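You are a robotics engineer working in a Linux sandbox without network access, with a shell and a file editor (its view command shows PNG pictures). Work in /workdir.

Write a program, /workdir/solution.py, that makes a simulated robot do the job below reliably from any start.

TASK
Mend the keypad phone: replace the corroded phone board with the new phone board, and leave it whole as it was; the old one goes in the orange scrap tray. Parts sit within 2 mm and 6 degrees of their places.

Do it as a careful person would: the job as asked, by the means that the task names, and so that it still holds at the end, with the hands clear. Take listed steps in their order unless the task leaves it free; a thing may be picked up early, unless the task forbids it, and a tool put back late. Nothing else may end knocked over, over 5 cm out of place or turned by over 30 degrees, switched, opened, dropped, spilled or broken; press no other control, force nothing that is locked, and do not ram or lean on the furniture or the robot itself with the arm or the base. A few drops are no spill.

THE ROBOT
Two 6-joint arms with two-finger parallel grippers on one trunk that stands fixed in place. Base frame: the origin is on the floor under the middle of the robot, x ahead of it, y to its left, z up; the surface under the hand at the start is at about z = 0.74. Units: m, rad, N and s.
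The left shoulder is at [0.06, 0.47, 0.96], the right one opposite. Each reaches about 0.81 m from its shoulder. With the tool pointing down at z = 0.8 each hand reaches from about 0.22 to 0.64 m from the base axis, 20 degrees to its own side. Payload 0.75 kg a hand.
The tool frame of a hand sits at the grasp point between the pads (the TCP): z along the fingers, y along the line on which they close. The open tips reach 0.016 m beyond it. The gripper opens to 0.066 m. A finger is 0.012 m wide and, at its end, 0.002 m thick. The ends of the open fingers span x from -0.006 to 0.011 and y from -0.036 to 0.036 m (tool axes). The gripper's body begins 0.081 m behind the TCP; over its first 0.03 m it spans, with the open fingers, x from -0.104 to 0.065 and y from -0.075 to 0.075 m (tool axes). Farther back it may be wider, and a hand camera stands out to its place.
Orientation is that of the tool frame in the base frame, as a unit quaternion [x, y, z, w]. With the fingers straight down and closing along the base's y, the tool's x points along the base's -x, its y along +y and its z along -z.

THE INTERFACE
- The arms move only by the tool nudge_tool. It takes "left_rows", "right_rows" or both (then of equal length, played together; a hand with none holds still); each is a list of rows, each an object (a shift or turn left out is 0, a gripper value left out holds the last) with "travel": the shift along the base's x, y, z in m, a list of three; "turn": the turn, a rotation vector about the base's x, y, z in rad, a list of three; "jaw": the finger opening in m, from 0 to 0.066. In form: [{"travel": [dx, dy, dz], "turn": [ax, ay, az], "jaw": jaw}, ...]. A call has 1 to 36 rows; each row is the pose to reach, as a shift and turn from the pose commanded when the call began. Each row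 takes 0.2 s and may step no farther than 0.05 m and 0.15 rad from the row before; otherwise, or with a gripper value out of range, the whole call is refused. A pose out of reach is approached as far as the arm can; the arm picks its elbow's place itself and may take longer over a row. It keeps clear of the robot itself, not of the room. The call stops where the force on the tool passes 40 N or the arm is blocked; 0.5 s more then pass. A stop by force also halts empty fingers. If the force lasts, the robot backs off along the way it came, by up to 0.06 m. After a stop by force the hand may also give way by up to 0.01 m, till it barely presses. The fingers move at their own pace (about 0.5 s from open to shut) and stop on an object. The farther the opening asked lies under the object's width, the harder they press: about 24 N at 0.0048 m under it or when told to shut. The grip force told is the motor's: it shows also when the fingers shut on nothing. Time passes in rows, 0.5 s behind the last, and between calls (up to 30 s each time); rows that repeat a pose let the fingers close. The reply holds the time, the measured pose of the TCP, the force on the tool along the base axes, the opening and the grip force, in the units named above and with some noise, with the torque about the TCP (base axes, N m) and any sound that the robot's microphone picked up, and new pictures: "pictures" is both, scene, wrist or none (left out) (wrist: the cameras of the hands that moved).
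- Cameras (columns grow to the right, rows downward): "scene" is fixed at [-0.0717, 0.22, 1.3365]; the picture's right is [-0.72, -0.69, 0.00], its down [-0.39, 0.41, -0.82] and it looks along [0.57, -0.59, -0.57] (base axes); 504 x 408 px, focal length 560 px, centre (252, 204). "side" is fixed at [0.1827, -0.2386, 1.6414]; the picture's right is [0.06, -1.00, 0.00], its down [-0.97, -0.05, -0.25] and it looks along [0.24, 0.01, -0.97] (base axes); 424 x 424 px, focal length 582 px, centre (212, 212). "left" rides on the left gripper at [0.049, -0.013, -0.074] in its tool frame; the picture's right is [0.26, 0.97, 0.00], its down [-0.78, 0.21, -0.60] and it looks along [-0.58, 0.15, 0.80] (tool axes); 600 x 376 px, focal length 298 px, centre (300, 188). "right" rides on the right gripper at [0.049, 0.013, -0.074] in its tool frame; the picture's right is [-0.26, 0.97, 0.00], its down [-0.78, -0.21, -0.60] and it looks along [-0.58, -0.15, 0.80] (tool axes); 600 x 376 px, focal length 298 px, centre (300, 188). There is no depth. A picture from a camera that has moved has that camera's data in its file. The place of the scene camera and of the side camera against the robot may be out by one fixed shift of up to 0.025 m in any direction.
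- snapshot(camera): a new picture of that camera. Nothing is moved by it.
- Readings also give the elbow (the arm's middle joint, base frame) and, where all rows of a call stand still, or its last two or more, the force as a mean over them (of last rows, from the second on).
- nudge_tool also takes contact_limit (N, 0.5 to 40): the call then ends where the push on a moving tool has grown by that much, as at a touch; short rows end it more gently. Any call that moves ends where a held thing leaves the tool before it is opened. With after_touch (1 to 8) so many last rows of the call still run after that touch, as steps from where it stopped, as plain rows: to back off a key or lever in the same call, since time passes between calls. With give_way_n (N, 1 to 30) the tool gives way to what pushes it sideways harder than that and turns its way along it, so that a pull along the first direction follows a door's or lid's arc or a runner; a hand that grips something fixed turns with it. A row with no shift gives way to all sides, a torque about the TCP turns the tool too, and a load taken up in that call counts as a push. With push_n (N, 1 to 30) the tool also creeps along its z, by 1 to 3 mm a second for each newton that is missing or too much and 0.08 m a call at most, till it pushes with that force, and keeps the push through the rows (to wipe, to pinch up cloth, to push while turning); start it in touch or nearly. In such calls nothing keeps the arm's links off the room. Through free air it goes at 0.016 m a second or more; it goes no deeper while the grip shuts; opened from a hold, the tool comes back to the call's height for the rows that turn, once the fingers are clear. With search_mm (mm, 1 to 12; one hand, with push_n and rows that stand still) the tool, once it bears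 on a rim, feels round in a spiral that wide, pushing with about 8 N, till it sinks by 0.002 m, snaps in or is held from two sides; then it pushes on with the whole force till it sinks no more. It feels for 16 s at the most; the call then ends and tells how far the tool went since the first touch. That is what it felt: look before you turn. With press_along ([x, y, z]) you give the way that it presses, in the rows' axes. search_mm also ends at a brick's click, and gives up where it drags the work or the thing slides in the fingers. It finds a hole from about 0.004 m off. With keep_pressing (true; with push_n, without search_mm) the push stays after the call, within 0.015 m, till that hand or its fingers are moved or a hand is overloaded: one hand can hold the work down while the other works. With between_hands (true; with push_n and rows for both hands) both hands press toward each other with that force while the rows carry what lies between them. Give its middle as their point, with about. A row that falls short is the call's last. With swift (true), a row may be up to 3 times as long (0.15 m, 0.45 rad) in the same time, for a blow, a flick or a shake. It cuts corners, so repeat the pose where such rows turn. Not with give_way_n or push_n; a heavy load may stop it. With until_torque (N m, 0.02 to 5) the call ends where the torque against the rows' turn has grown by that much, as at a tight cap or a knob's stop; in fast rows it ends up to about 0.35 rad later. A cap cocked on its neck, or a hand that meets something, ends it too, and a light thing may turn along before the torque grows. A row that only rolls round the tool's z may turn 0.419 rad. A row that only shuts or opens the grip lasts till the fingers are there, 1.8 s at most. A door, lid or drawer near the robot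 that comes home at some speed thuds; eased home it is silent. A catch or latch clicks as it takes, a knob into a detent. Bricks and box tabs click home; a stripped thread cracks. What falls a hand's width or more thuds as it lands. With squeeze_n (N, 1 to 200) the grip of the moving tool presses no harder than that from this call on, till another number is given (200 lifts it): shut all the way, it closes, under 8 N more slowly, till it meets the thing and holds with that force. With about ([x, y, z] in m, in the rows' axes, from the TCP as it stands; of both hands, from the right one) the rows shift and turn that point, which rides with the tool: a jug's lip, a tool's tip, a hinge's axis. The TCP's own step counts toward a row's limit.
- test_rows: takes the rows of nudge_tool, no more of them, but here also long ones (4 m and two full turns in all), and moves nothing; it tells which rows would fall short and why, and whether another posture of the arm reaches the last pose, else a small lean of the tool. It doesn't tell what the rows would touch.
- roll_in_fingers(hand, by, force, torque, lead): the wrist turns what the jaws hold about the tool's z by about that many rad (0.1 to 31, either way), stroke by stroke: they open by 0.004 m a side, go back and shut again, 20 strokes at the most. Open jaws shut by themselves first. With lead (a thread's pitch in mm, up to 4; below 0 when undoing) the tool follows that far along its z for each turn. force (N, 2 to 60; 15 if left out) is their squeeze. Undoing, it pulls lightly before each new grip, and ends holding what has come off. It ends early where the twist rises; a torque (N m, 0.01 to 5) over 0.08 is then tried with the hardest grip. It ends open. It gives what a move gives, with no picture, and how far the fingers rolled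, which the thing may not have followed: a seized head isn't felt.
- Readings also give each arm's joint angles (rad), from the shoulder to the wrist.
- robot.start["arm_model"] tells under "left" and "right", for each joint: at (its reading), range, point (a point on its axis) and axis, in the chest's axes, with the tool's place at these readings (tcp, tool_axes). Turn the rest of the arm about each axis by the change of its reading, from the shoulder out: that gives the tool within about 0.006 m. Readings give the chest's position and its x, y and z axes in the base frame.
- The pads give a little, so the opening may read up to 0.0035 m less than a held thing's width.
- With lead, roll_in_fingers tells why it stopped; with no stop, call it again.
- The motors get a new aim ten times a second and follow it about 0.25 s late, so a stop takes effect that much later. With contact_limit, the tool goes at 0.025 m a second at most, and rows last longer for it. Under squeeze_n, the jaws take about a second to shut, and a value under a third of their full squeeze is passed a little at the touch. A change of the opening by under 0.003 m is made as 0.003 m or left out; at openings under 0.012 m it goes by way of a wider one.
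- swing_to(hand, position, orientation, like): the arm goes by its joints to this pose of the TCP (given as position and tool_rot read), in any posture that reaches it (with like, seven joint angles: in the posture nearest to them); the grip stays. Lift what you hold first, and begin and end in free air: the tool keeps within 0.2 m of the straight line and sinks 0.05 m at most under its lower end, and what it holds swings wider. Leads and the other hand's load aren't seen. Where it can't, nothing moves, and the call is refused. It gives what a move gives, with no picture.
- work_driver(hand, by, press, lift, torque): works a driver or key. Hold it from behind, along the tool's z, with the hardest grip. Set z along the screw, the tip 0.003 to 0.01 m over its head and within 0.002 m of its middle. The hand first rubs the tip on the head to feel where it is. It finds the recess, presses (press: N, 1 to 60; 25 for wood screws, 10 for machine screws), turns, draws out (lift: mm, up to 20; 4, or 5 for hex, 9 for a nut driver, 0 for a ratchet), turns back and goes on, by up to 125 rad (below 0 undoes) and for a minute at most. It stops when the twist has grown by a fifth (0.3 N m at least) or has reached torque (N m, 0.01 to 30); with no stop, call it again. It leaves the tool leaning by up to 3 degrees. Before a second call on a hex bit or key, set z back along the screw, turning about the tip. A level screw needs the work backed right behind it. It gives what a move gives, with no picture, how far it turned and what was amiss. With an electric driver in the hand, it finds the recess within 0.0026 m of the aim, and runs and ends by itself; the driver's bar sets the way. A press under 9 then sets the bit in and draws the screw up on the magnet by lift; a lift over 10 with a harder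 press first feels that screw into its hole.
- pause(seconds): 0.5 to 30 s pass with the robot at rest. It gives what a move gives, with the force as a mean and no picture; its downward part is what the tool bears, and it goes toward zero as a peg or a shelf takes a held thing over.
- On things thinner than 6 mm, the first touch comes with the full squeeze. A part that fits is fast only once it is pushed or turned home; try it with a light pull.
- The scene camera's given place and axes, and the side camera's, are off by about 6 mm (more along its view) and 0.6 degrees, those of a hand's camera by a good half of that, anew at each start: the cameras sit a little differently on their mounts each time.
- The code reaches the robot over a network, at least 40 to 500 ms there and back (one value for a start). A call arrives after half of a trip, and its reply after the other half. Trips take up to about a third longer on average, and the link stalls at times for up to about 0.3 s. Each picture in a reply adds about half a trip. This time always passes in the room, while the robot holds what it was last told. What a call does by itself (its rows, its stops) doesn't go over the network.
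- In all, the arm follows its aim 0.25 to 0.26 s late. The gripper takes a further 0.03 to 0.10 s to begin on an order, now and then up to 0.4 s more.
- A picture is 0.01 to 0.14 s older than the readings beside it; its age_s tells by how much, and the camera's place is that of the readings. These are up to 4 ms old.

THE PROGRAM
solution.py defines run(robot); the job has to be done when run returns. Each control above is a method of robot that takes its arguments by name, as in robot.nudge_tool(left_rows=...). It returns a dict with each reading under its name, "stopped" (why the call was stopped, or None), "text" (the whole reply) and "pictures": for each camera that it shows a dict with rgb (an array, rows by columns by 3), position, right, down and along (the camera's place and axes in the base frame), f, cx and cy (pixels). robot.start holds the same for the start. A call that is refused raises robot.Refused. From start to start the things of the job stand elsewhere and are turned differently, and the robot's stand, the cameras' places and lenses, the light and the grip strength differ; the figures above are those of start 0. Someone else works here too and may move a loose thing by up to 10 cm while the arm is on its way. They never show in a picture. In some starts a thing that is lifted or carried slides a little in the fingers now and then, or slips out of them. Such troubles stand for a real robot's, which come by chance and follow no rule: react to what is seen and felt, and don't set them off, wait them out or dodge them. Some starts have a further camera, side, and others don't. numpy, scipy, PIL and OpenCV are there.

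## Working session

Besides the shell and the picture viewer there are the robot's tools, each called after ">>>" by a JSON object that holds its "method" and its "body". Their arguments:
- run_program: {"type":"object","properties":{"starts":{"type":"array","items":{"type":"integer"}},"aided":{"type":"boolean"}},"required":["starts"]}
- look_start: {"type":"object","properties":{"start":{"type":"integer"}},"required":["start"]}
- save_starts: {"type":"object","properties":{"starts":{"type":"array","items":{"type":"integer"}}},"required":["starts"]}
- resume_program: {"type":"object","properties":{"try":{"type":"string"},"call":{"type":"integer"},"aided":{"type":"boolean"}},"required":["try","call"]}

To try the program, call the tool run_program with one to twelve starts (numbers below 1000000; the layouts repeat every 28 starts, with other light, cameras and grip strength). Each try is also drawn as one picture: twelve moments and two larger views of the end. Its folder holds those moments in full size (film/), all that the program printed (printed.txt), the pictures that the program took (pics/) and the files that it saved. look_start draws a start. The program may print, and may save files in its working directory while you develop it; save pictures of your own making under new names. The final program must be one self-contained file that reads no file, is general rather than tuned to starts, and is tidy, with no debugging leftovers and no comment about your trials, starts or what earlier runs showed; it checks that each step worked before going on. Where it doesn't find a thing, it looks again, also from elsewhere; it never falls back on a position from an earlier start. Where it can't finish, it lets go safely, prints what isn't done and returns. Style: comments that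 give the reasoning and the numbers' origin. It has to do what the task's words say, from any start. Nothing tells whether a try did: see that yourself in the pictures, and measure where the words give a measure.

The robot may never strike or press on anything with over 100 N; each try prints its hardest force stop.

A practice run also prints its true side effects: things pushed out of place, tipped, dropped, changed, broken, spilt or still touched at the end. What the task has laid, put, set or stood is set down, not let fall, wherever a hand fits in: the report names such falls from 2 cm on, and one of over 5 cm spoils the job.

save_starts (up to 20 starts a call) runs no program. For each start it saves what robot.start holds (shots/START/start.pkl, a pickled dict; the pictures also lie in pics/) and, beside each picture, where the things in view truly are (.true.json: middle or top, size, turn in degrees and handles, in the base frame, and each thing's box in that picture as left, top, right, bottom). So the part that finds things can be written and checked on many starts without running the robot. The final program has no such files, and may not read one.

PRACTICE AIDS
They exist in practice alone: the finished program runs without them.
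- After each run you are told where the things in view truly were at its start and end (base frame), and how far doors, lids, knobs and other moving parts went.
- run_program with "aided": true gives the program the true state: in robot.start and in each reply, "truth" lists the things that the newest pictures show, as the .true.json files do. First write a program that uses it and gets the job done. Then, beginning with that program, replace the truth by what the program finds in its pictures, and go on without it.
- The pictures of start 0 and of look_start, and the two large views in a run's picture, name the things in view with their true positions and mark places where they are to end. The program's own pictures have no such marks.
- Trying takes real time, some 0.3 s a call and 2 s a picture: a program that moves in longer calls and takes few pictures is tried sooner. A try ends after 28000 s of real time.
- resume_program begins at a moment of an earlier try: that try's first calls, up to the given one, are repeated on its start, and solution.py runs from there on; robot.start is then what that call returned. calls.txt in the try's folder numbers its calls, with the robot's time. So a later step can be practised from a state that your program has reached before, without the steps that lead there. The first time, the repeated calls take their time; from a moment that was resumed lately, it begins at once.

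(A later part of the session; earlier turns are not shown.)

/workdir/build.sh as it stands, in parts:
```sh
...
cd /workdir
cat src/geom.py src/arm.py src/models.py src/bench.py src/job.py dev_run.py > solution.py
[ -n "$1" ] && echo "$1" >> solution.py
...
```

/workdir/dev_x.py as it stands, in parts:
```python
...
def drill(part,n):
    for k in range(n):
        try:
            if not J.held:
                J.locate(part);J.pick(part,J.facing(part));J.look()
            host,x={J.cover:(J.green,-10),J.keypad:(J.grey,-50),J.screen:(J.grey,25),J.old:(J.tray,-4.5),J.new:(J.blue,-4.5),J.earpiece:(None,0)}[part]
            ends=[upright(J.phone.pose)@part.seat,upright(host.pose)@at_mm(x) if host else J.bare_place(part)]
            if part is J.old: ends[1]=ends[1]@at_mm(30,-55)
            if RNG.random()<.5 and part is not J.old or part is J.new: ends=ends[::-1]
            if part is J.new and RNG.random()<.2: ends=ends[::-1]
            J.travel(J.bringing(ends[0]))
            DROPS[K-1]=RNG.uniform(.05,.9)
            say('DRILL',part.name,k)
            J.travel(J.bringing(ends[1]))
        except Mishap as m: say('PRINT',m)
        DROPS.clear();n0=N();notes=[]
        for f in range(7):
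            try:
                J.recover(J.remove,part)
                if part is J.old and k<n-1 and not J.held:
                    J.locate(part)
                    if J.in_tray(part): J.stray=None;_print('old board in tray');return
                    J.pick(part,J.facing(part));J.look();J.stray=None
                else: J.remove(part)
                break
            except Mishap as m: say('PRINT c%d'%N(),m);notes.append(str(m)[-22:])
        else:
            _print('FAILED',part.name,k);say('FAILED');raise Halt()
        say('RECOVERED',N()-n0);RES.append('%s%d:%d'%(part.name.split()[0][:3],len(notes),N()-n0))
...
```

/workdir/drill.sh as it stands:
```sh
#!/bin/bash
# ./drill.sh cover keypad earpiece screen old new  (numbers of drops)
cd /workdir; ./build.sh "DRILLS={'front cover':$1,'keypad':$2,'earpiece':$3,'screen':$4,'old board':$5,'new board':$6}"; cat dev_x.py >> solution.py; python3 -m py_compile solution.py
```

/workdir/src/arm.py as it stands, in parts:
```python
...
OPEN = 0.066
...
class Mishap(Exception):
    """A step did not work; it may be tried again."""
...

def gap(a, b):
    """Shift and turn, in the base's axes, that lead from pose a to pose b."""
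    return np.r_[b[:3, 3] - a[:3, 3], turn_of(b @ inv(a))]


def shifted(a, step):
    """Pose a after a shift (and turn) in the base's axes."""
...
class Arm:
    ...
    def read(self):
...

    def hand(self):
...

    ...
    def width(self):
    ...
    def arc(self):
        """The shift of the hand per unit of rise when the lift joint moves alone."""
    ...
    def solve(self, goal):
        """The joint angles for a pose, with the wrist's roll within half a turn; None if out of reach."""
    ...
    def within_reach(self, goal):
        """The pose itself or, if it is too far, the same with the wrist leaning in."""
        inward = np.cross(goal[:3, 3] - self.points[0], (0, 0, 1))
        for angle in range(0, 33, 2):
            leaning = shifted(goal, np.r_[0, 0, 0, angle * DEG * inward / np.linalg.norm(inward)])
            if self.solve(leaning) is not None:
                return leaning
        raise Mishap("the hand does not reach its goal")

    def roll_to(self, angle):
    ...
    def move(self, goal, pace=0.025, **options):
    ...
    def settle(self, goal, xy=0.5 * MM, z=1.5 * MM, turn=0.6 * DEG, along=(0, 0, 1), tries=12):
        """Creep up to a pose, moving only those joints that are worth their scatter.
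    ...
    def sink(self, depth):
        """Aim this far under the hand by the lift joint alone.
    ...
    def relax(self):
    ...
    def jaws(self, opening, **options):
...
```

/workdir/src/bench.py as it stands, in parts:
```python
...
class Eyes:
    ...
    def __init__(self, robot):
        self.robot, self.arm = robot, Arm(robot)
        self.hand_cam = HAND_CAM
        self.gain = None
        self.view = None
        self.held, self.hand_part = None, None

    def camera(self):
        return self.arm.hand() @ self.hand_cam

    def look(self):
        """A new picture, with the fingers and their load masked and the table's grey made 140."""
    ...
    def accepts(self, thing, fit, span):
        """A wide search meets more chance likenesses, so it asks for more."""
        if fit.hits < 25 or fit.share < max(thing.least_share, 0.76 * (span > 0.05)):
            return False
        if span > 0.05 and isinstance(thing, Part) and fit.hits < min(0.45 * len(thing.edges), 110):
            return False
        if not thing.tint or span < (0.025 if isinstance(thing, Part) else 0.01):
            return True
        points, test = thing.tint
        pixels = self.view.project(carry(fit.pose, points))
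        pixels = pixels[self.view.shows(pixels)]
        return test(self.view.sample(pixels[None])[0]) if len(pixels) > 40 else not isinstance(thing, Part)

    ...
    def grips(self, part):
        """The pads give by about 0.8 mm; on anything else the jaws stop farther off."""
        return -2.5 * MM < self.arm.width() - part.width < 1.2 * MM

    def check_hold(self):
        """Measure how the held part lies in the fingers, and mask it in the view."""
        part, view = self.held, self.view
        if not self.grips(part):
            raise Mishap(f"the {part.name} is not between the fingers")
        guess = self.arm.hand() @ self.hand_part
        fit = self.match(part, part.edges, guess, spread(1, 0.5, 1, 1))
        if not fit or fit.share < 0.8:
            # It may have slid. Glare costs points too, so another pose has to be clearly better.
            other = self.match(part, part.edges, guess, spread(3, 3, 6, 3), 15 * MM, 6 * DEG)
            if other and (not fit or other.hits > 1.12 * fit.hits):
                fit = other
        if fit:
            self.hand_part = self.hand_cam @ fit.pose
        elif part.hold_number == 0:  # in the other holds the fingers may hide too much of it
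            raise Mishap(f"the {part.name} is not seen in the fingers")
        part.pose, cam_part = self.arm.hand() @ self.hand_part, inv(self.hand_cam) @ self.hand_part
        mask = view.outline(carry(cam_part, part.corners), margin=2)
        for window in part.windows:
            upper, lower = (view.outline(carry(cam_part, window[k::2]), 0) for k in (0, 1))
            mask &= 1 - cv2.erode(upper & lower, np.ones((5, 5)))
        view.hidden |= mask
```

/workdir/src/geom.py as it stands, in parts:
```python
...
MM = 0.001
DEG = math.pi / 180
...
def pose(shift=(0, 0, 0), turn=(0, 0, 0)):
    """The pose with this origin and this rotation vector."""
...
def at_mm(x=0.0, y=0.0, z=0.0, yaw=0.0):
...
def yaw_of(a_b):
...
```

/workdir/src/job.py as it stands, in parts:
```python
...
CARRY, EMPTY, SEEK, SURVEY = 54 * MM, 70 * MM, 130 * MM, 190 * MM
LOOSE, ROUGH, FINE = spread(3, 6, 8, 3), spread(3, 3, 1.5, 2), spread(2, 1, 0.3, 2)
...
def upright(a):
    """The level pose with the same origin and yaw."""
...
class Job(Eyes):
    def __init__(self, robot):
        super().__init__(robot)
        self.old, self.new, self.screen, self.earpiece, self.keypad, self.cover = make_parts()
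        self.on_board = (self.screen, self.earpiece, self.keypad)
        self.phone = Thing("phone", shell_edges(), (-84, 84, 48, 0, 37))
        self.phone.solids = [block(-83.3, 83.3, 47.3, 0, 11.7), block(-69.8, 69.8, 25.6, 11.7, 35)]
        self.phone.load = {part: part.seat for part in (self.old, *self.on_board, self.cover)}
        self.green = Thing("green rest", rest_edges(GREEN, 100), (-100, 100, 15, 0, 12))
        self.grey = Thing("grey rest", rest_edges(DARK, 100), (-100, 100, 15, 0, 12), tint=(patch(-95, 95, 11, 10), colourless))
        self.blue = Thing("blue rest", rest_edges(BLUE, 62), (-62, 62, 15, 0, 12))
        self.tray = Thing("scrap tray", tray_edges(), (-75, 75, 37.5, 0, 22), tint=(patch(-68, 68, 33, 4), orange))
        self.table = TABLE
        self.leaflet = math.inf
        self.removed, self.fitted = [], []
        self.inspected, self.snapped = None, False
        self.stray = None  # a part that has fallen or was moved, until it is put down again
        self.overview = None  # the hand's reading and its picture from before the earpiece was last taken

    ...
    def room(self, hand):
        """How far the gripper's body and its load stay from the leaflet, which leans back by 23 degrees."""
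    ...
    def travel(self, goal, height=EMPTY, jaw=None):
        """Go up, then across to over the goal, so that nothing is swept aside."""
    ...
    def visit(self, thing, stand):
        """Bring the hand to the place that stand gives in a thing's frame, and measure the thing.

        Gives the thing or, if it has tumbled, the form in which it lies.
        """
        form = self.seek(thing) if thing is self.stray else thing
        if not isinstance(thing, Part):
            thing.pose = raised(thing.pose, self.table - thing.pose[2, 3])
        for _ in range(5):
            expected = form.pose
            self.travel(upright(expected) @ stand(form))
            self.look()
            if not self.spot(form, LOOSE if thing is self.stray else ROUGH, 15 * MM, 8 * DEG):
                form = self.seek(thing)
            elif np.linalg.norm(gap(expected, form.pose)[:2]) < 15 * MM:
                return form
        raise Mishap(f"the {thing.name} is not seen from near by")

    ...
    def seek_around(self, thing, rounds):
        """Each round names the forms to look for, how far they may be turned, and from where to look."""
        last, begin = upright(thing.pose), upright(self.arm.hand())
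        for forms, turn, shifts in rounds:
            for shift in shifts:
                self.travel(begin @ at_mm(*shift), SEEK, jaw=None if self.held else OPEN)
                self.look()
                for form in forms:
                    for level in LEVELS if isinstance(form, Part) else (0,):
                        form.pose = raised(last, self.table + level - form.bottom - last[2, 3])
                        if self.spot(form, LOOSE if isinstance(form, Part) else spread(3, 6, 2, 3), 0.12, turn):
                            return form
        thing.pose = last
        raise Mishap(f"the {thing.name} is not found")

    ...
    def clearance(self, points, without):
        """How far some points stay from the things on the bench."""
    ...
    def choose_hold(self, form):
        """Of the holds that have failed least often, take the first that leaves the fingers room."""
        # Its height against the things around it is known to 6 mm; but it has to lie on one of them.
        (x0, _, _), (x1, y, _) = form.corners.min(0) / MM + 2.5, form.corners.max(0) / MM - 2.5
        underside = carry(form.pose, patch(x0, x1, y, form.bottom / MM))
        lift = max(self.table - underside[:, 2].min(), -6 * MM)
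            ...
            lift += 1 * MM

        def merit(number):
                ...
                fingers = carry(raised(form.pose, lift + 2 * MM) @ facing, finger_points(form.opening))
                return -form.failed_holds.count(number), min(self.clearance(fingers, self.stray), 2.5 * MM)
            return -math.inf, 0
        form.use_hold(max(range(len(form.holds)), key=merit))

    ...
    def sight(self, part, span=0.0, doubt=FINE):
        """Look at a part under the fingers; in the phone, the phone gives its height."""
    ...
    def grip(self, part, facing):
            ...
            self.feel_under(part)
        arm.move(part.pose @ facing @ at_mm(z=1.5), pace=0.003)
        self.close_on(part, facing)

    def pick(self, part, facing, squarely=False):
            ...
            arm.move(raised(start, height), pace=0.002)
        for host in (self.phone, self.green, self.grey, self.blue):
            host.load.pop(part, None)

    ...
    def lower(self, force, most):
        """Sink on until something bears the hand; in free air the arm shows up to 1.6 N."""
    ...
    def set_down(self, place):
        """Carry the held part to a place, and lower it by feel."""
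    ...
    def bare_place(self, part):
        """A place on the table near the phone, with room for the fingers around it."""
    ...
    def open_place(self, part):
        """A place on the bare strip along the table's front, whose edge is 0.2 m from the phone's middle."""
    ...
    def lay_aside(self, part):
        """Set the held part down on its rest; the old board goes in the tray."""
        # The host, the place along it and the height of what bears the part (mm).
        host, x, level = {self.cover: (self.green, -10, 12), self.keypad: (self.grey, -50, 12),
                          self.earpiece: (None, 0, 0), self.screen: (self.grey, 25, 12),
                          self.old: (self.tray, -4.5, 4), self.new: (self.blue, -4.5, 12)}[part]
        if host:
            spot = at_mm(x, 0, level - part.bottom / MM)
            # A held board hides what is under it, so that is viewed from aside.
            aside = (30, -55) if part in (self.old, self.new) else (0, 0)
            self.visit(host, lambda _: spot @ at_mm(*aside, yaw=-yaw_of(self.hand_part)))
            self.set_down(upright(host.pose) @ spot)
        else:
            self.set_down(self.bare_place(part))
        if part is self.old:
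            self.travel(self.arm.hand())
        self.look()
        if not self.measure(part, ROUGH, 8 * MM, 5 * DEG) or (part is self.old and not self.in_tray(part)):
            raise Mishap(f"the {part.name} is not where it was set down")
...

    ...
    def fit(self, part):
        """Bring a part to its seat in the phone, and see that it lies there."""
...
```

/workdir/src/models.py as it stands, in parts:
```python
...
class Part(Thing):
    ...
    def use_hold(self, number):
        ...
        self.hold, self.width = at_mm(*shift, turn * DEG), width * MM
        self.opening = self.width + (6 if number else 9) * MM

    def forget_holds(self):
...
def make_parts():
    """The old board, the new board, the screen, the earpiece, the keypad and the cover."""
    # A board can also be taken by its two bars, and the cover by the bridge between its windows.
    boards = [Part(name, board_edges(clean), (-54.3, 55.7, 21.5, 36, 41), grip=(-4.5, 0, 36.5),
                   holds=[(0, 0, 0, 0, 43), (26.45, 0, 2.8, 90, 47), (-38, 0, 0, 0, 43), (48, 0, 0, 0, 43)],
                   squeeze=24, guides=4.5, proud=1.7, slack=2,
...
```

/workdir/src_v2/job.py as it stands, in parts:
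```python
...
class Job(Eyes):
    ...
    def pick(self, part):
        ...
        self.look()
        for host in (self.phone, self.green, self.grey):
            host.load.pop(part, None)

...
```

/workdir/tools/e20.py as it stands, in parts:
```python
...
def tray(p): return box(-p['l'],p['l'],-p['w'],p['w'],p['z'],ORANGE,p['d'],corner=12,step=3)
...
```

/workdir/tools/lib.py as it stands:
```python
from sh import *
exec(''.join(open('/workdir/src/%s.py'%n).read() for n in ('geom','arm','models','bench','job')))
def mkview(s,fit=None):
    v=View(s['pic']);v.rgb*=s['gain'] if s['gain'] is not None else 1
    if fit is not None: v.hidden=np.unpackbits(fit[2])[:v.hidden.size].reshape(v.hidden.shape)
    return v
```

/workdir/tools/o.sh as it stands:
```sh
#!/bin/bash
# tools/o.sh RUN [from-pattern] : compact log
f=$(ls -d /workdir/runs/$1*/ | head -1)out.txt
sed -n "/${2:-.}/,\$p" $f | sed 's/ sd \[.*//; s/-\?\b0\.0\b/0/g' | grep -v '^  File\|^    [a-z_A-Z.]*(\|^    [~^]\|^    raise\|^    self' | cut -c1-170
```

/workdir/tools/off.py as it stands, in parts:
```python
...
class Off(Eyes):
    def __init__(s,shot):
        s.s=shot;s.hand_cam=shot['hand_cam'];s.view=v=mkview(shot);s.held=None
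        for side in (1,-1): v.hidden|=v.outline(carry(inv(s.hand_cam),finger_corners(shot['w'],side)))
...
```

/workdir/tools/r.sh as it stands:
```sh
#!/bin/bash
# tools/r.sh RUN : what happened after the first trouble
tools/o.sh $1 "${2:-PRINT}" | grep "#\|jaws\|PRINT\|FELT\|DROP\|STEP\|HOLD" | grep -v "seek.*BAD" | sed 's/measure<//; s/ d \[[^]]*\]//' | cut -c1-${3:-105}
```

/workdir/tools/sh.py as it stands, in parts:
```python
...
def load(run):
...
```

```bash
cd /workdir && cp -r src src_v5 && python3 - <<'E'
def sub(p,a,b):
    s=open(p).read();assert s.count(a)==1,(p,a,s.count(a));open(p,'w').write(s.replace(a,b))
sub('src/arm.py','''        """The pose itself or, if it is too far, the same with the wrist leaning in."""
        inward = np.cross(goal[:3, 3] - self.points[0], (0, 0, 1))
        for angle in range(0, 33, 2):
            leaning = shifted(goal, np.r_[0, 0, 0, angle * DEG * inward / np.linalg.norm(inward)])
            if self.solve(leaning) is not None:
                return leaning
        raise Mishap("the hand does not reach its goal")
''','''        """The pose itself or the same with the wrist leaning in, or turned short of its roll's limit."""
        inward = np.cross(goal[:3, 3] - self.points[0], (0, 0, 1))
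        for yaw in (0, 10, -10):
            for angle in range(0, 33, 2):
                leaning = shifted(goal @ at_mm(yaw=yaw * DEG), np.r_[0, 0, 0, angle * DEG * inward / np.linalg.norm(inward)])
                if self.solve(leaning) is not None:
                    return leaning
        raise TooFar("the hand does not reach its goal")
''')
sub('src/arm.py','''def gap(a, b):''','''class TooFar(Mishap):
    """No posture of the arm reaches a pose."""


def gap(a, b):''')
sub('src/job.py','''                self.travel(begin @ at_mm(*shift), SEEK, jaw=None if self.held else OPEN)
                self.look()
''','''                try:
                    self.travel(begin @ at_mm(*shift), SEEK, jaw=None if self.held else OPEN)
                except TooFar:
                    continue
                self.look()
''')
sub('src/models.py','''(26.45, 0, 2.8, 90, 47), (-38''','''(3.95, 0, 2.5, 90, 2.2), (-38''')
sub('src/models.py','''    # A board can also be taken by its two bars, and''','''    # A board can also be pinched by the bar across its middle, and''')
sub('src/models.py','''        self.opening = self.width + (6 if number else 9) * MM
''','''        self.pinched = width < 5
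        self.opening = self.width + (6 if number and not self.pinched else 9) * MM
''')
sub('src/bench.py','''        self.held, self.hand_part = None, None

''','''        self.held, self.hand_part = None, None
        self.stray = None  # a part that has fallen or was moved, until it is put down again

''')
sub('src/job.py','''        self.stray = None  # a part that has fallen or was moved, until it is put down again
''','')
sub('src/bench.py','''        """A wide search meets more chance likenesses, so it asks for more."""
        if fit.hits < 25 or fit.share < max(thing.least_share, 0.76 * (span > 0.05)):
            return False
''','''        """A wide search meets more chance likenesses, so it asks for more. A fallen part may be partly hidden."""
        least = thing.least_share * (0.75 if thing is self.stray and not thing.small else 1)
        if fit.hits < 25 or fit.share < max(least, 0.76 * (span > 0.05)):
            return False
''')
sub('src/bench.py','''        return -2.5 * MM < self.arm.width() - part.width < 1.2 * MM
''','''        return max(part.width - 2.5 * MM, 0.4 * MM) < self.arm.width() < part.width + 1.2 * MM
''')
sub('src/bench.py','''        elif part.hold_number == 0:  # in''','''        elif part.hold_number == 0 or part.pinched:  # in''')
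sub('src/job.py','''                return -form.failed_holds.count(number), min(self.clearance(fingers, self.stray), 2.5 * MM)
            return -math.inf, 0
''','''                return min(self.clearance(fingers, self.stray), 2.5 * MM) - 2 * MM * form.failed_holds.count(number)
            return -math.inf
''')
sub('src/job.py','''        """Of the holds that have failed least often, take the first that leaves the fingers room."""''','''        """Take the first hold that leaves the fingers room; each failure counts as 2 mm less of it."""''')
sub('src/job.py','''        for _ in range(5):
            arm.settle(part.pose @ facing, xy=0.6 * MM, z=0.35 * MM)
            arm.relax()
            self.sight(part)
            if np.all(abs(gap(arm.hand(), part.pose @ facing)[:3]) < (1.2 * MM, 0.7 * MM, 0.5 * MM)):
                break
        arm.jaws(0''','''        if part.pinched:
            # The bar is only 2 mm high, so the fingers first land on the board beside it.
            arm.settle(shifted(part.pose @ facing, arm.arc() * 3 * MM), xy=1 * MM, along=arm.arc())
            arm.sink(3 * MM)
            self.lower(3, 18 * MM)
            self.sight(part, 8 * MM, LOOSE)
        for _ in range(5 * (not part.pinched)):
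            arm.settle(part.pose @ facing, xy=0.6 * MM, z=0.35 * MM)
            arm.relax()
            self.sight(part)
            if np.all(abs(gap(arm.hand(), part.pose @ facing)[:3]) < (1.2 * MM, 0.7 * MM, 0.5 * MM)):
                break
        arm.jaws(0''')
sub('src/job.py','''        arm.move(part.pose @ facing @ at_mm(z=1.5), pace=0.003)
''','''        if not part.pinched:
            arm.move(part.pose @ facing @ at_mm(z=1.5), pace=0.003)
''')
sub('src/job.py','''        """Set the held part down on its rest; the old board goes in the tray."""
        # The host, the place along it and the height of what bears the part (mm).
        host, x, level = {self.cover: (self.green, -10, 12), self.keypad: (self.grey, -50, 12),
                          self.earpiece: (None, 0, 0), self.screen: (self.grey, 25, 12),
                          self.old: (self.tray, -4.5, 4), self.new: (self.blue, -4.5, 12)}[part]
        if host:
            spot = at_mm(x, 0, level - part.bottom / MM)
            # A held board hides what is under it, so that is viewed from aside.
            aside = (30, -55) if part in (self.old, self.new) else (0, 0)
            self.visit(host, lambda _: spot @ at_mm(*aside, yaw=-yaw_of(self.hand_part)))
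            self.set_down(upright(host.pose) @ spot)
        else:
            self.set_down(self.bare_place(part))
        if part is self.old:
            self.travel(self.arm.hand())
        self.look()
''','''        """Set the held part down on its rest or on the bare table; the old board goes in the tray."""
        host, x = {self.cover: (self.green, -10), self.keypad: (self.grey, -50), self.screen: (self.grey, 25),
                   self.old: (self.tray, 0)}.get(part, (None, 0))
        if part is self.old:
            # The board hides what is under it, so the tray is viewed from aside. Its floor is 4 mm high.
            self.visit(host, lambda _: at_mm(25, -55, yaw=part.facing))
            centre = upright(host.pose) @ at_mm(yaw=math.pi * (self.hand_part[0, 0] > 0.5))
            self.set_down(centre @ at_mm(-4.5, 0, 4 - part.bottom / MM))
            self.travel(self.arm.hand())
        elif host:
            spot = at_mm(x, 0, (host.top - part.bottom) / MM)
            self.visit(host, lambda _: spot @ at_mm(yaw=-yaw_of(self.hand_part)))
            self.set_down(upright(host.pose) @ spot)
        else:
            self.set_down(self.bare_place(part) if part.small else self.open_place(part))
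        self.look()
''')
sub('src/job.py','''        for host in (self.phone, self.green, self.grey, self.blue):
            host.load.pop''','''        for host in (self.phone, self.green, self.grey):
            host.load.pop''')
sub('dev_x.py','''            if part is J.old: ends[1]''','''            if part is J.new: ends[1]=upright(J.blue.pose)@at_mm(-4.5)
            if part is J.old: ends[1]''')
sub('tools/off.py','s.held=None','s.held=None;s.stray=None')
E
./drill.sh 0 0 0 0 4 3
```

```text
(no output)
```

>>> {"method": "run_program", "body": {"starts": [25,27]}}

```text
start 25: the program ran to its end; ended at 934 s after 528 calls; force stops 0; side effects: none; picture: runs/043_start25/film.png
truly, at the start (base frame, m): new phone board middle [0.429, -0.147, 0.755], turned -93.0 degrees; small phone screen middle [0.467, -0.245, 0.782], turned -90.0 degrees; black keypad middle [0.418, -0.245, 0.783], turned -90.0 degrees; red front cover middle [0.445, -0.245, 0.78], turned -90.0 degrees; scrap top [0.445, -0.05, 0.744], turned -90.0 degrees; woofer middle [0.315, 0.105, 0.756], turned -90.0 degrees; woofer middle [0.405, 0.105, 0.756], turned -90.0 degrees; orange scrap tray middle [0.445, -0.05, 0.751], turned -90.0 degrees; tweeter middle [0.49, 0.105, 0.752], turned -90.0 degrees; blue board rest middle [0.428, -0.147, 0.746], turned -93.0 degrees; grey front panel middle [0.405, 0.197, 0.748], turned -90.0 degrees; grey parts rest middle [0.43, -0.35, 0.746], turned -90.0 degrees; phone holder middle [0.445, -0.245, 0.762], turned -90.0 degrees; green parts rest middle [0.43, -0.425, 0.746], turned -90.0 degrees; brown speaker cabinet middle [0.405, 0.3, 0.771], turned -90.0 degrees; phone leaflet middle [0.62, -0.25, 0.887], turned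 -89.0 degrees
truly, at the end (base frame, m): new phone board middle [0.426, -0.13, 0.753], turned -106.0 degrees; small phone screen middle [0.453, -0.35, 0.754], turned -90.0 degrees; earpiece middle [0.334, -0.284, 0.742], turned -90.0 degrees; black keypad middle [0.383, -0.349, 0.756], turned -90.0 degrees; red front cover middle [0.429, -0.424, 0.758], turned -90.0 degrees; corroded phone board middle [0.416, -0.104, 0.748], turned -91.0 degrees; scrap top [0.446, -0.046, 0.744], turned -91.0 degrees; blue board rest middle [0.428, -0.147, 0.746], turned -93.0 degrees; phone holder middle [0.445, -0.245, 0.762], turned -90.0 degrees; orange scrap tray middle [0.446, -0.046, 0.751], turned -91.0 degrees; grey parts rest middle [0.43, -0.35, 0.746], turned -90.0 degrees; woofer middle [0.315, 0.105, 0.756], turned -90.0 degrees; brown speaker cabinet middle [0.405, 0.3, 0.771], turned -90.0 degrees; grey front panel middle [0.405, 0.197, 0.748], turned -90.0 degrees; woofer middle [0.405, 0.105, 0.756], turned -90.0 degrees; phone leaflet middle [0.62, -0.25, 0.887], turned -89.0 degrees
FAILED old board 3
old0:33 old0:26 old0:56
calls 528 pics 112 550s

start 27: the program ran to its end; ended at 892 s after 519 calls; force stops 0; side effects: none; picture: runs/043_start27/film.png
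truly, at the start (base frame, m): new phone board middle [0.489, -0.145, 0.755], turned -85.0 degrees; small phone screen middle [0.517, -0.245, 0.782], turned -90.0 degrees; black keypad middle [0.468, -0.245, 0.783], turned -90.0 degrees; red front cover middle [0.495, -0.245, 0.78], turned -90.0 degrees; scrap top [0.487, -0.043, 0.744], turned -95.0 degrees; woofer middle [0.365, 0.105, 0.756], turned -90.0 degrees; woofer middle [0.455, 0.105, 0.756], turned -90.0 degrees; orange scrap tray middle [0.487, -0.043, 0.751], turned -95.0 degrees; tweeter middle [0.54, 0.105, 0.752], turned -90.0 degrees; grey front panel middle [0.455, 0.197, 0.748], turned -90.0 degrees; blue board rest middle [0.488, -0.145, 0.746], turned -85.0 degrees; grey parts rest middle [0.48, -0.35, 0.746], turned -90.0 degrees; green parts rest middle [0.48, -0.425, 0.746], turned -90.0 degrees; phone holder middle [0.495, -0.245, 0.762], turned -90.0 degrees; brown speaker cabinet middle [0.455, 0.3, 0.771], turned -90.0 degrees; phone leaflet middle [0.683, -0.213, 0.887], turned -89.0 degrees
truly, at the end (base frame, m): new phone board middle [0.489, -0.14, 0.755], turned -87.0 degrees; small phone screen middle [0.503, -0.351, 0.754], turned -91.0 degrees; black keypad middle [0.433, -0.351, 0.756], turned -90.0 degrees; red front cover middle [0.471, -0.426, 0.758], turned -90.0 degrees; corroded phone board middle [0.5, -0.175, 0.743], turned -89.0 degrees; scrap top [0.487, -0.043, 0.744], turned -95.0 degrees; woofer middle [0.365, 0.105, 0.756], turned -90.0 degrees; brown speaker cabinet middle [0.455, 0.3, 0.771], turned -90.0 degrees; grey front panel middle [0.455, 0.197, 0.748], turned -90.0 degrees; woofer middle [0.455, 0.105, 0.756], turned -90.0 degrees; tweeter middle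 [0.54, 0.105, 0.752], turned -90.0 degrees; orange scrap tray middle [0.487, -0.043, 0.751], turned -95.0 degrees; cabinet brace middle [0.511, 0.49, 0.768], turned -90.0 degrees; speaker leaflet middle [0.681, 0.33, 0.887], turned -90.0 degrees
FAILED old board 2
old0:38 old0:23
calls 519 pics 123 553s
```

```bash
cd /workdir && tools/r.sh 043_start25 "DRILL old board 0" 130 | grep -v in_tray | head -70; echo; tools/r.sh 043_start27 "DRILL old board 0" 130 | grep -v in_tray | head -64
```

```text
DROP old board 0.08743993997429488
PRINT a move was dropped for practice
PRINT c218 the old board has slipped out of the fingers
    jaws c219 [0.3 -0.3 -0.2|-0.1 -0.1 0] w 4.1 g 0.1 b -0.1
  #34 c224 spot<seek_around old board 105 0.84  hand [7.9 47.7 116.2|1.6 -2.0 -0.2]
  HOLD old board 0 [] 3.7/6.6/5.1/7.6 [11.6 84.1 15.5|-1.2 2.1 0.3]
  #35 c227 spot<visit old board 114 0.81  hand [-1.5 -1.0 50.9|-0.7 -0.6 0.2]
  #36 c229 sight<grip old board 120 0.85  hand [0.2 -0.9 38.0|0.3 0.5 0.1]
  #37 c231 sight<grip old board 116 0.81  hand [-0.4 0.5 10.6|1.1 0.2 0.4]
  #38 c236 sight<close_on old board 105 0.73  hand [-1.2 0.2 0.4|0.1 -0.2 0.3]
  #39 c246 sight<close_on old board 106 0.74  hand [-0.3 -0.1 0.3|0.1 -0.6 -0.3]
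    jaws c247 [0.6 -0.8 0.5|-0.2 -0.2 0] w 42.2 g 22.2 b 0.2
  #40 c250 check_hold<look<drill old board 99 0.79  hand [0.1 0 0.5|-0.1 -0.9 -0.3]
  #40 c250 check_hold<look<drill old board 96 0.77  hand [0 0 0.3|0.2 -0.9 -0.3]
DROP old board 0.009909462652761956
PRINT a move was dropped for practice
PRINT c255 the old board has slipped out of the fingers
    jaws c256 [0 0 -0.1|0 0 0.1] w 4.1 g 0 b 0.2
  #41 c261 spot<seek_around old board 110 0.96  hand [1.2 58.3 90.4|0.3 -5.9 0.9]
  HOLD old board 0 [] 8.4/10.3/12.3/3.5 [-1.4 -1.1 41.1|0.1 5.9 -1.3]
  #42 c264 spot<visit old board 129 0.92  hand [-5.0 -1.6 26.2|0.4 -5.3 -0.4]
  #43 c266 sight<grip old board 129 0.92  hand [-1.0 0.1 37.1|-1.2 0 0.1]
  #44 c268 sight<grip old board 143 0.99  hand [0.9 -0.1 9.1|0.7 0.8 -0.1]
  #45 c276 sight<close_on old board 138 0.96  hand [0.2 -0.1 0.2|0.1 -0.1 0.1]
    jaws c277 [1.0 0.3 0.1|0.1 -0.2 0] w 42.2 g 19.5 b 0.2
  #46 c280 check_hold<look<drill old board 124 0.98  hand [1.1 0 0.3|0.1 -0.4 0.3]
DROP old board 0.026437274877635968
PRINT a move was dropped for practice
PRINT c285 the old board has slipped out of the fingers
    jaws c286 [0.3 0 0|-0.1 0 0] w 4.1 g 0.1 b -0.1
  #47 c291 spot<seek_around old board 103 0.96  hand [-5.7 62.2 91.7|1.1 -6.0 1.0]
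  HOLD old board 0 [] 9.2/10.4/12.2/4.0 [-1.2 12.5 40.3|-1.2 6.1 0.1]
  #48 c294 spot<visit old board 129 0.90  hand [-3.6 -5.8 25.4|0.6 -5.6 -0.1]
  #49 c296 sight<grip old board 132 0.94  hand [-0.6 -0.6 38.8|-0.5 -0.3 0.1]
  #50 c298 sight<grip old board 130 0.90  hand [-0.1 -0.3 9.1|-0.1 0.6 0.1]
  #51 c315 sight<close_on old board 130 0.90  hand [0.4 0.1 1.1|0.1 0.2 0.1]
  #52 c329 sight<close_on old board 129 0.89  hand [0.9 0.5 0.8|0.2 0.1 0.2]
  #53 c336 sight<close_on old board 128 0.89  hand [-0.1 -0.4 -0.5|0.2 0.1 0]
    jaws c337 [-0.4 -0.1 0|0 0 0] w 42.2 g 21.8 b 0.1
  #54 c340 check_hold<look<drill old board 106 0.85  hand [-0.1 0.1 -0.6|0.6 0.1 0]
DROP old board 0.13827233794128968
PRINT a move was dropped for practice
PRINT c345 the old board has slipped out of the fingers
    jaws c346 [-0.3 0.4 -0.1|0.1 0 0] w 4.1 g 0 b -0.2
  #55 c351 spot<seek_around old board 114 0.81  hand [8.2 -34.9 128.5|25.3 -1.7 -1.7]
  HOLD old board 1 [] 2.1/17.9/4.1 [14.3 135.0 3.2|-24.4 1.9 0.2]
  #56 c357 spot<visit old board 154 0.82  hand [4.8 -29.4 57.0|30.8 -29.4 85.6]
  #57 c363 sight<grip old board 145 0.88  hand [-0.6 -1.4 37.8|4.5 -7.5 90.2]
  #58 c365 sight<grip old board 116 0.84  hand [3.7 -2.5 13.9|6.4 -7.9 89.2]
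  #59 c378 sight<close_on old board 45 0.35 BAD hand [3.9 -0.4 1.2|-4.6 10.3 91.8]
PRINT c378 the old board is not seen under the fingers
    jaws c380 [0 0.1 0.1|0 0 0] w 11.6 g 0 b 0
  #60 c385 spot<seek_around old board 161 0.88  hand [8.7 -3.5 132.4|1.1 -2.3 91.8]
  HOLD old board 1 [] -9.8/7.8/-9.8/-7.8 [14.6 136.5 0.6|-1.5 0.5 -2.1]
  #61 c391 spot<visit old board 134 0.69  hand [1.4 8.9 69.3|-3.2 4.2 89.1]
  #62 c393 sight<grip old board 140 0.85  hand [1.9 -8.5 38.6|5.0 -5.6 90.4]
  #63 c395 sight<grip old board 86 0.64  hand [2.2 5.1 11.8|0.2 -0.2 90.2]
  #64 c400 sight<close_on old board 79 0.58  hand [4.6 0.4 3.0|-1.6 2.1 90.1]
    jaws c401 [0 0.1 -0.1|0 0 0.1] w 0.7 g 19.4 b 3.1
  #65 c404 check_hold<look<remove old board 33 0.32 BAD hand [5.3 0.4 2.6|-2.7 1.3 90.2]
  #65 c404 check_hold<look<remove old board 91 0.78  hand [4.1 -2.7 3.1|-4.8 -0.5 91.1]
PRINT c406 a move was stopped in row 5 (right hand): the held thing left the tool; the commanded pose
PRINT c407 the old board has slipped out of the fingers
    jaws c408 [0.7 0.9 -0.4|0.2 -0.1 0] w 4.1 g 0.1 b 0.3
  #66 c412 spot<seek_around old board 140 0.81  hand [-5.5 -61.8 111.1|22.3 -20.3 88.2]
  HOLD old board 1 [] -10.2/5.0/-10.1 [-34.3 137.3 4.8|-26.7 -0.8 -1.1]
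  #67 c415 spot<visit old board 170 0.90  hand [3.8 -27.8 58.3|27.9 -26.1 87.5]
  #68 c417 sight<grip old board 63 0.42 BAD hand [-0.8 5.4 35.0|-3.9 4.2 90.3]
PRINT c417 the old board is not seen under the fingers
    jaws c419 [0.1 0.2 0.5|0 0 0] w 11.6 g 0.1 b -1.1

DROP old board 0.11590118793024294
PRINT a move was dropped for practice
PRINT c255 the old board has slipped out of the fingers
    jaws c256 [0 0.1 0|0 0 0] w 4.0 g 0 b -0.3
  #38 c263 spot<seek_around old board 166 0.86  hand [36.5 -25.8 112.9|0.5 -0.6 -1.1]
  HOLD old board 0 [] 3.1/5.5/3.4/3.0 [9.5 100.9 17.1|0.1 0.4 -4.5]
  #39 c266 spot<visit old board 119 0.87  hand [0.1 -1.4 51.0|-1.5 -0.1 -0.3]
  #40 c268 sight<grip old board 125 0.91  hand [0.6 1.3 38.2|0.1 0.3 -0.3]
  #41 c270 sight<grip old board 130 0.93  hand [1.3 -1.8 9.9|0.4 0 -0.3]
  #42 c288 sight<close_on old board 118 0.84  hand [0.5 -0.2 0.4|0.3 -0.2 0.1]
    jaws c289 [-0.1 -0.1 0.1|0 0 0] w 42.0 g 19.7 b 0.3
  #43 c292 check_hold<look<drill old board 107 0.88  hand [0.5 0 0.5|0.4 -0.2 0.1]
DROP old board 0.08501909531230856
PRINT a move was dropped for practice
PRINT c297 the old board has slipped out of the fingers
    jaws c298 [0.4 -0.5 -0.3|-0.1 -0.2 0] w 4.0 g 0 b 0.2
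  #44 c303 spot<seek_around old board 110 0.90  hand [-8.8 15.3 113.9|0.4 -2.1 0.6]
  HOLD old board 0 [] 4.5/6.6/6.2/3.0 [12.7 115.5 14.7|-0.3 2.4 -5.7]
  #45 c306 spot<visit old board 122 0.90  hand [-2.2 -2.8 51.6|-0.2 -1.2 -0.5]
  #46 c308 sight<grip old board 128 0.93  hand [0.1 -1.2 37.9|-0.4 1.0 0.1]
  #47 c310 sight<grip old board 131 0.94  hand [0.8 -0.7 9.0|0.6 0.7 -0.2]
  #48 c315 sight<close_on old board 129 0.93  hand [-0.9 -0.1 -0.1|-0.2 0 0]
    jaws c316 [0.8 0.9 1.4|0.1 -0.2 0] w 42.0 g 22.1 b 0.3
  #49 c319 check_hold<look<drill old board 110 0.93  hand [-1.2 -0.1 1.4|-0.5 0.1 0]
DROP old board 0.04850594491713039
PRINT a move was dropped for practice
PRINT c324 the old board has slipped out of the fingers
    jaws c325 [-0.6 -0.4 -0.1|0 0.2 -0.1] w 4.0 g 0 b 0
PRINT c352 the old board is not found
    jaws c354 [0 -0.2 0|0 0 0] w 66.0 g 0 b 0.7
PRINT c383 the old board is not found
    jaws c385 [0.1 0.1 0.3|0 -0.1 0] w 66.0 g 0 b -0.6
PRINT c413 the old board is not found
    jaws c415 [0.1 -0.1 0.1|0 0 0] w 66.0 g 0 b 0.3
PRINT c432 the old board is not found
    jaws c434 [0.1 0.1 0|0 0 0] w 66.0 g 0.1 b -1.0
PRINT c465 the old board is not found
    jaws c467 [0 -0.1 0|0 0 0] w 66.0 g 0.1 b 0.8
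PRINT c488 the old board is not found
    jaws c490 [0.1 0.2 0.2|0 0 0] w 66.0 g 0.1 b -0.8
PRINT c519 the old board is not found
PRINT c519 calls 519 pics 123 553s
```

```bash
cd /workdir/tools && python3 ov.py 043_start25 3 1 55 56 58 59 61 64 65 66 68 && cp ../view/a.png ../view/b.png && python3 ov.py 043_start27 3 1 50 51 52 53 54 55; cd ..; tools/o.sh 043_start27 "DRILL old board 2" | grep '#5[0-5]' | cut -c1-120
```

```text
  #50 c330 measure<spot<seek_around old board 147 0.95 BAD d [-17.3 5.5 11.6|0.4 1.7 5.3] hand [11.3 -8.2 117.4|-0.2 -1.
  #50 c330 measure<spot<seek_around old board 147 0.95 BAD d [-17.3 5.5 0|-0.4 1.6 5.3] hand [11.4 -9.8 116.9|0.5 -1.6 -
  #50 c330 measure<spot<seek_around old board 83 0.59 BAD d [-9.0 0.1 -1.0|6.9 -10.1 3.3] hand [23.1 7.4 87.5|-6.8 10.1 
  #51 c332 measure<spot<seek_around old board 153 0.93 BAD d [-18.4 4.8 10.3|-1.0 1.2 5.9] hand [46.7 -87.2 118.5|1.5 -1
  #51 c332 measure<spot<seek_around old board 154 0.93 BAD d [-18.0 4.0 -0.6|-2.1 0.6 6.0] hand [47.1 -88.8 115.2|2.6 -0
  #51 c332 measure<spot<seek_around old board 98 0.59 BAD d [-13.4 -5.6 -6.3|-11.5 3.7 7.8] hand [35.7 -93.5 82.9|12.0 -
  #52 c334 measure<spot<seek_around old board 88 0.93 BAD d [-18.8 6.8 5.5|-1.4 -5.1 4.9] hand [75.8 56.1 121.4|8.7 -4.1
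  #52 c334 measure<spot<seek_around old board 94 0.98 BAD d [-19.1 7.2 0.1|1.2 0.9 4.7] hand [63.2 61.9 119.1|6.2 -10.1 
  #52 c334 measure<spot<seek_around old board 72 0.71 BAD d [-15.6 8.9 -0.2|-2.4 13.0 4.3] hand [38.1 55.3 105.8|9.9 -22
  #53 c336 measure<spot<seek_around old board 144 0.96 BAD d [-17.2 5.4 11.6|0.2 1.9 5.4] hand [9.7 -10.9 119.5|-0.3 -1.
  #53 c336 measure<spot<seek_around old board 145 0.97 BAD d [-17.1 5.3 0|-0.6 1.7 5.5] hand [9.9 -12.6 118.9|0.5 -1.7 -
  #53 c336 measure<spot<seek_around old board 84 0.60 BAD d [-8.9 -0.2 -0.7|6.6 -10.2 3.3] hand [22.6 5.0 89.7|-6.7 10.2
  #54 c338 measure<spot<seek_around old board 149 0.90 BAD d [-18.6 4.4 10.5|-1.4 1.1 6.1] hand [46.2 -87.4 117.3|1.8 -1
  #54 c338 measure<spot<seek_around old board 151 0.92 BAD d [-18.3 4.1 -0.9|-1.9 0.7 6.0] hand [46.9 -88.0 115.5|2.3 -0
  #54 c338 measure<spot<seek_around old board 96 0.58 BAD d [-13.7 -5.5 -6.6|-11.6 3.5 7.7] hand [36.0 -93.1 82.6|12.0 -
  #55 c340 measure<spot<seek_around old board 97 0.87 BAD d [-18.4 6.9 5.4|-1.8 -5.3 4.9] hand [73.4 52.5 121.6|8.9 -3.7
  #55 c340 measure<spot<seek_around old board 111 0.98 BAD d [-18.7 7.3 -0.2|0.8 0.7 4.7] hand [60.9 58.5 119.3|6.3 -9.7
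  #55 c340 measure<spot<seek_around old board 79 0.71 BAD d [-15.8 8.5 -2.7|-2.7 13.9 4.5] hand [34.1 52.2 108.4|10.0 -2
```

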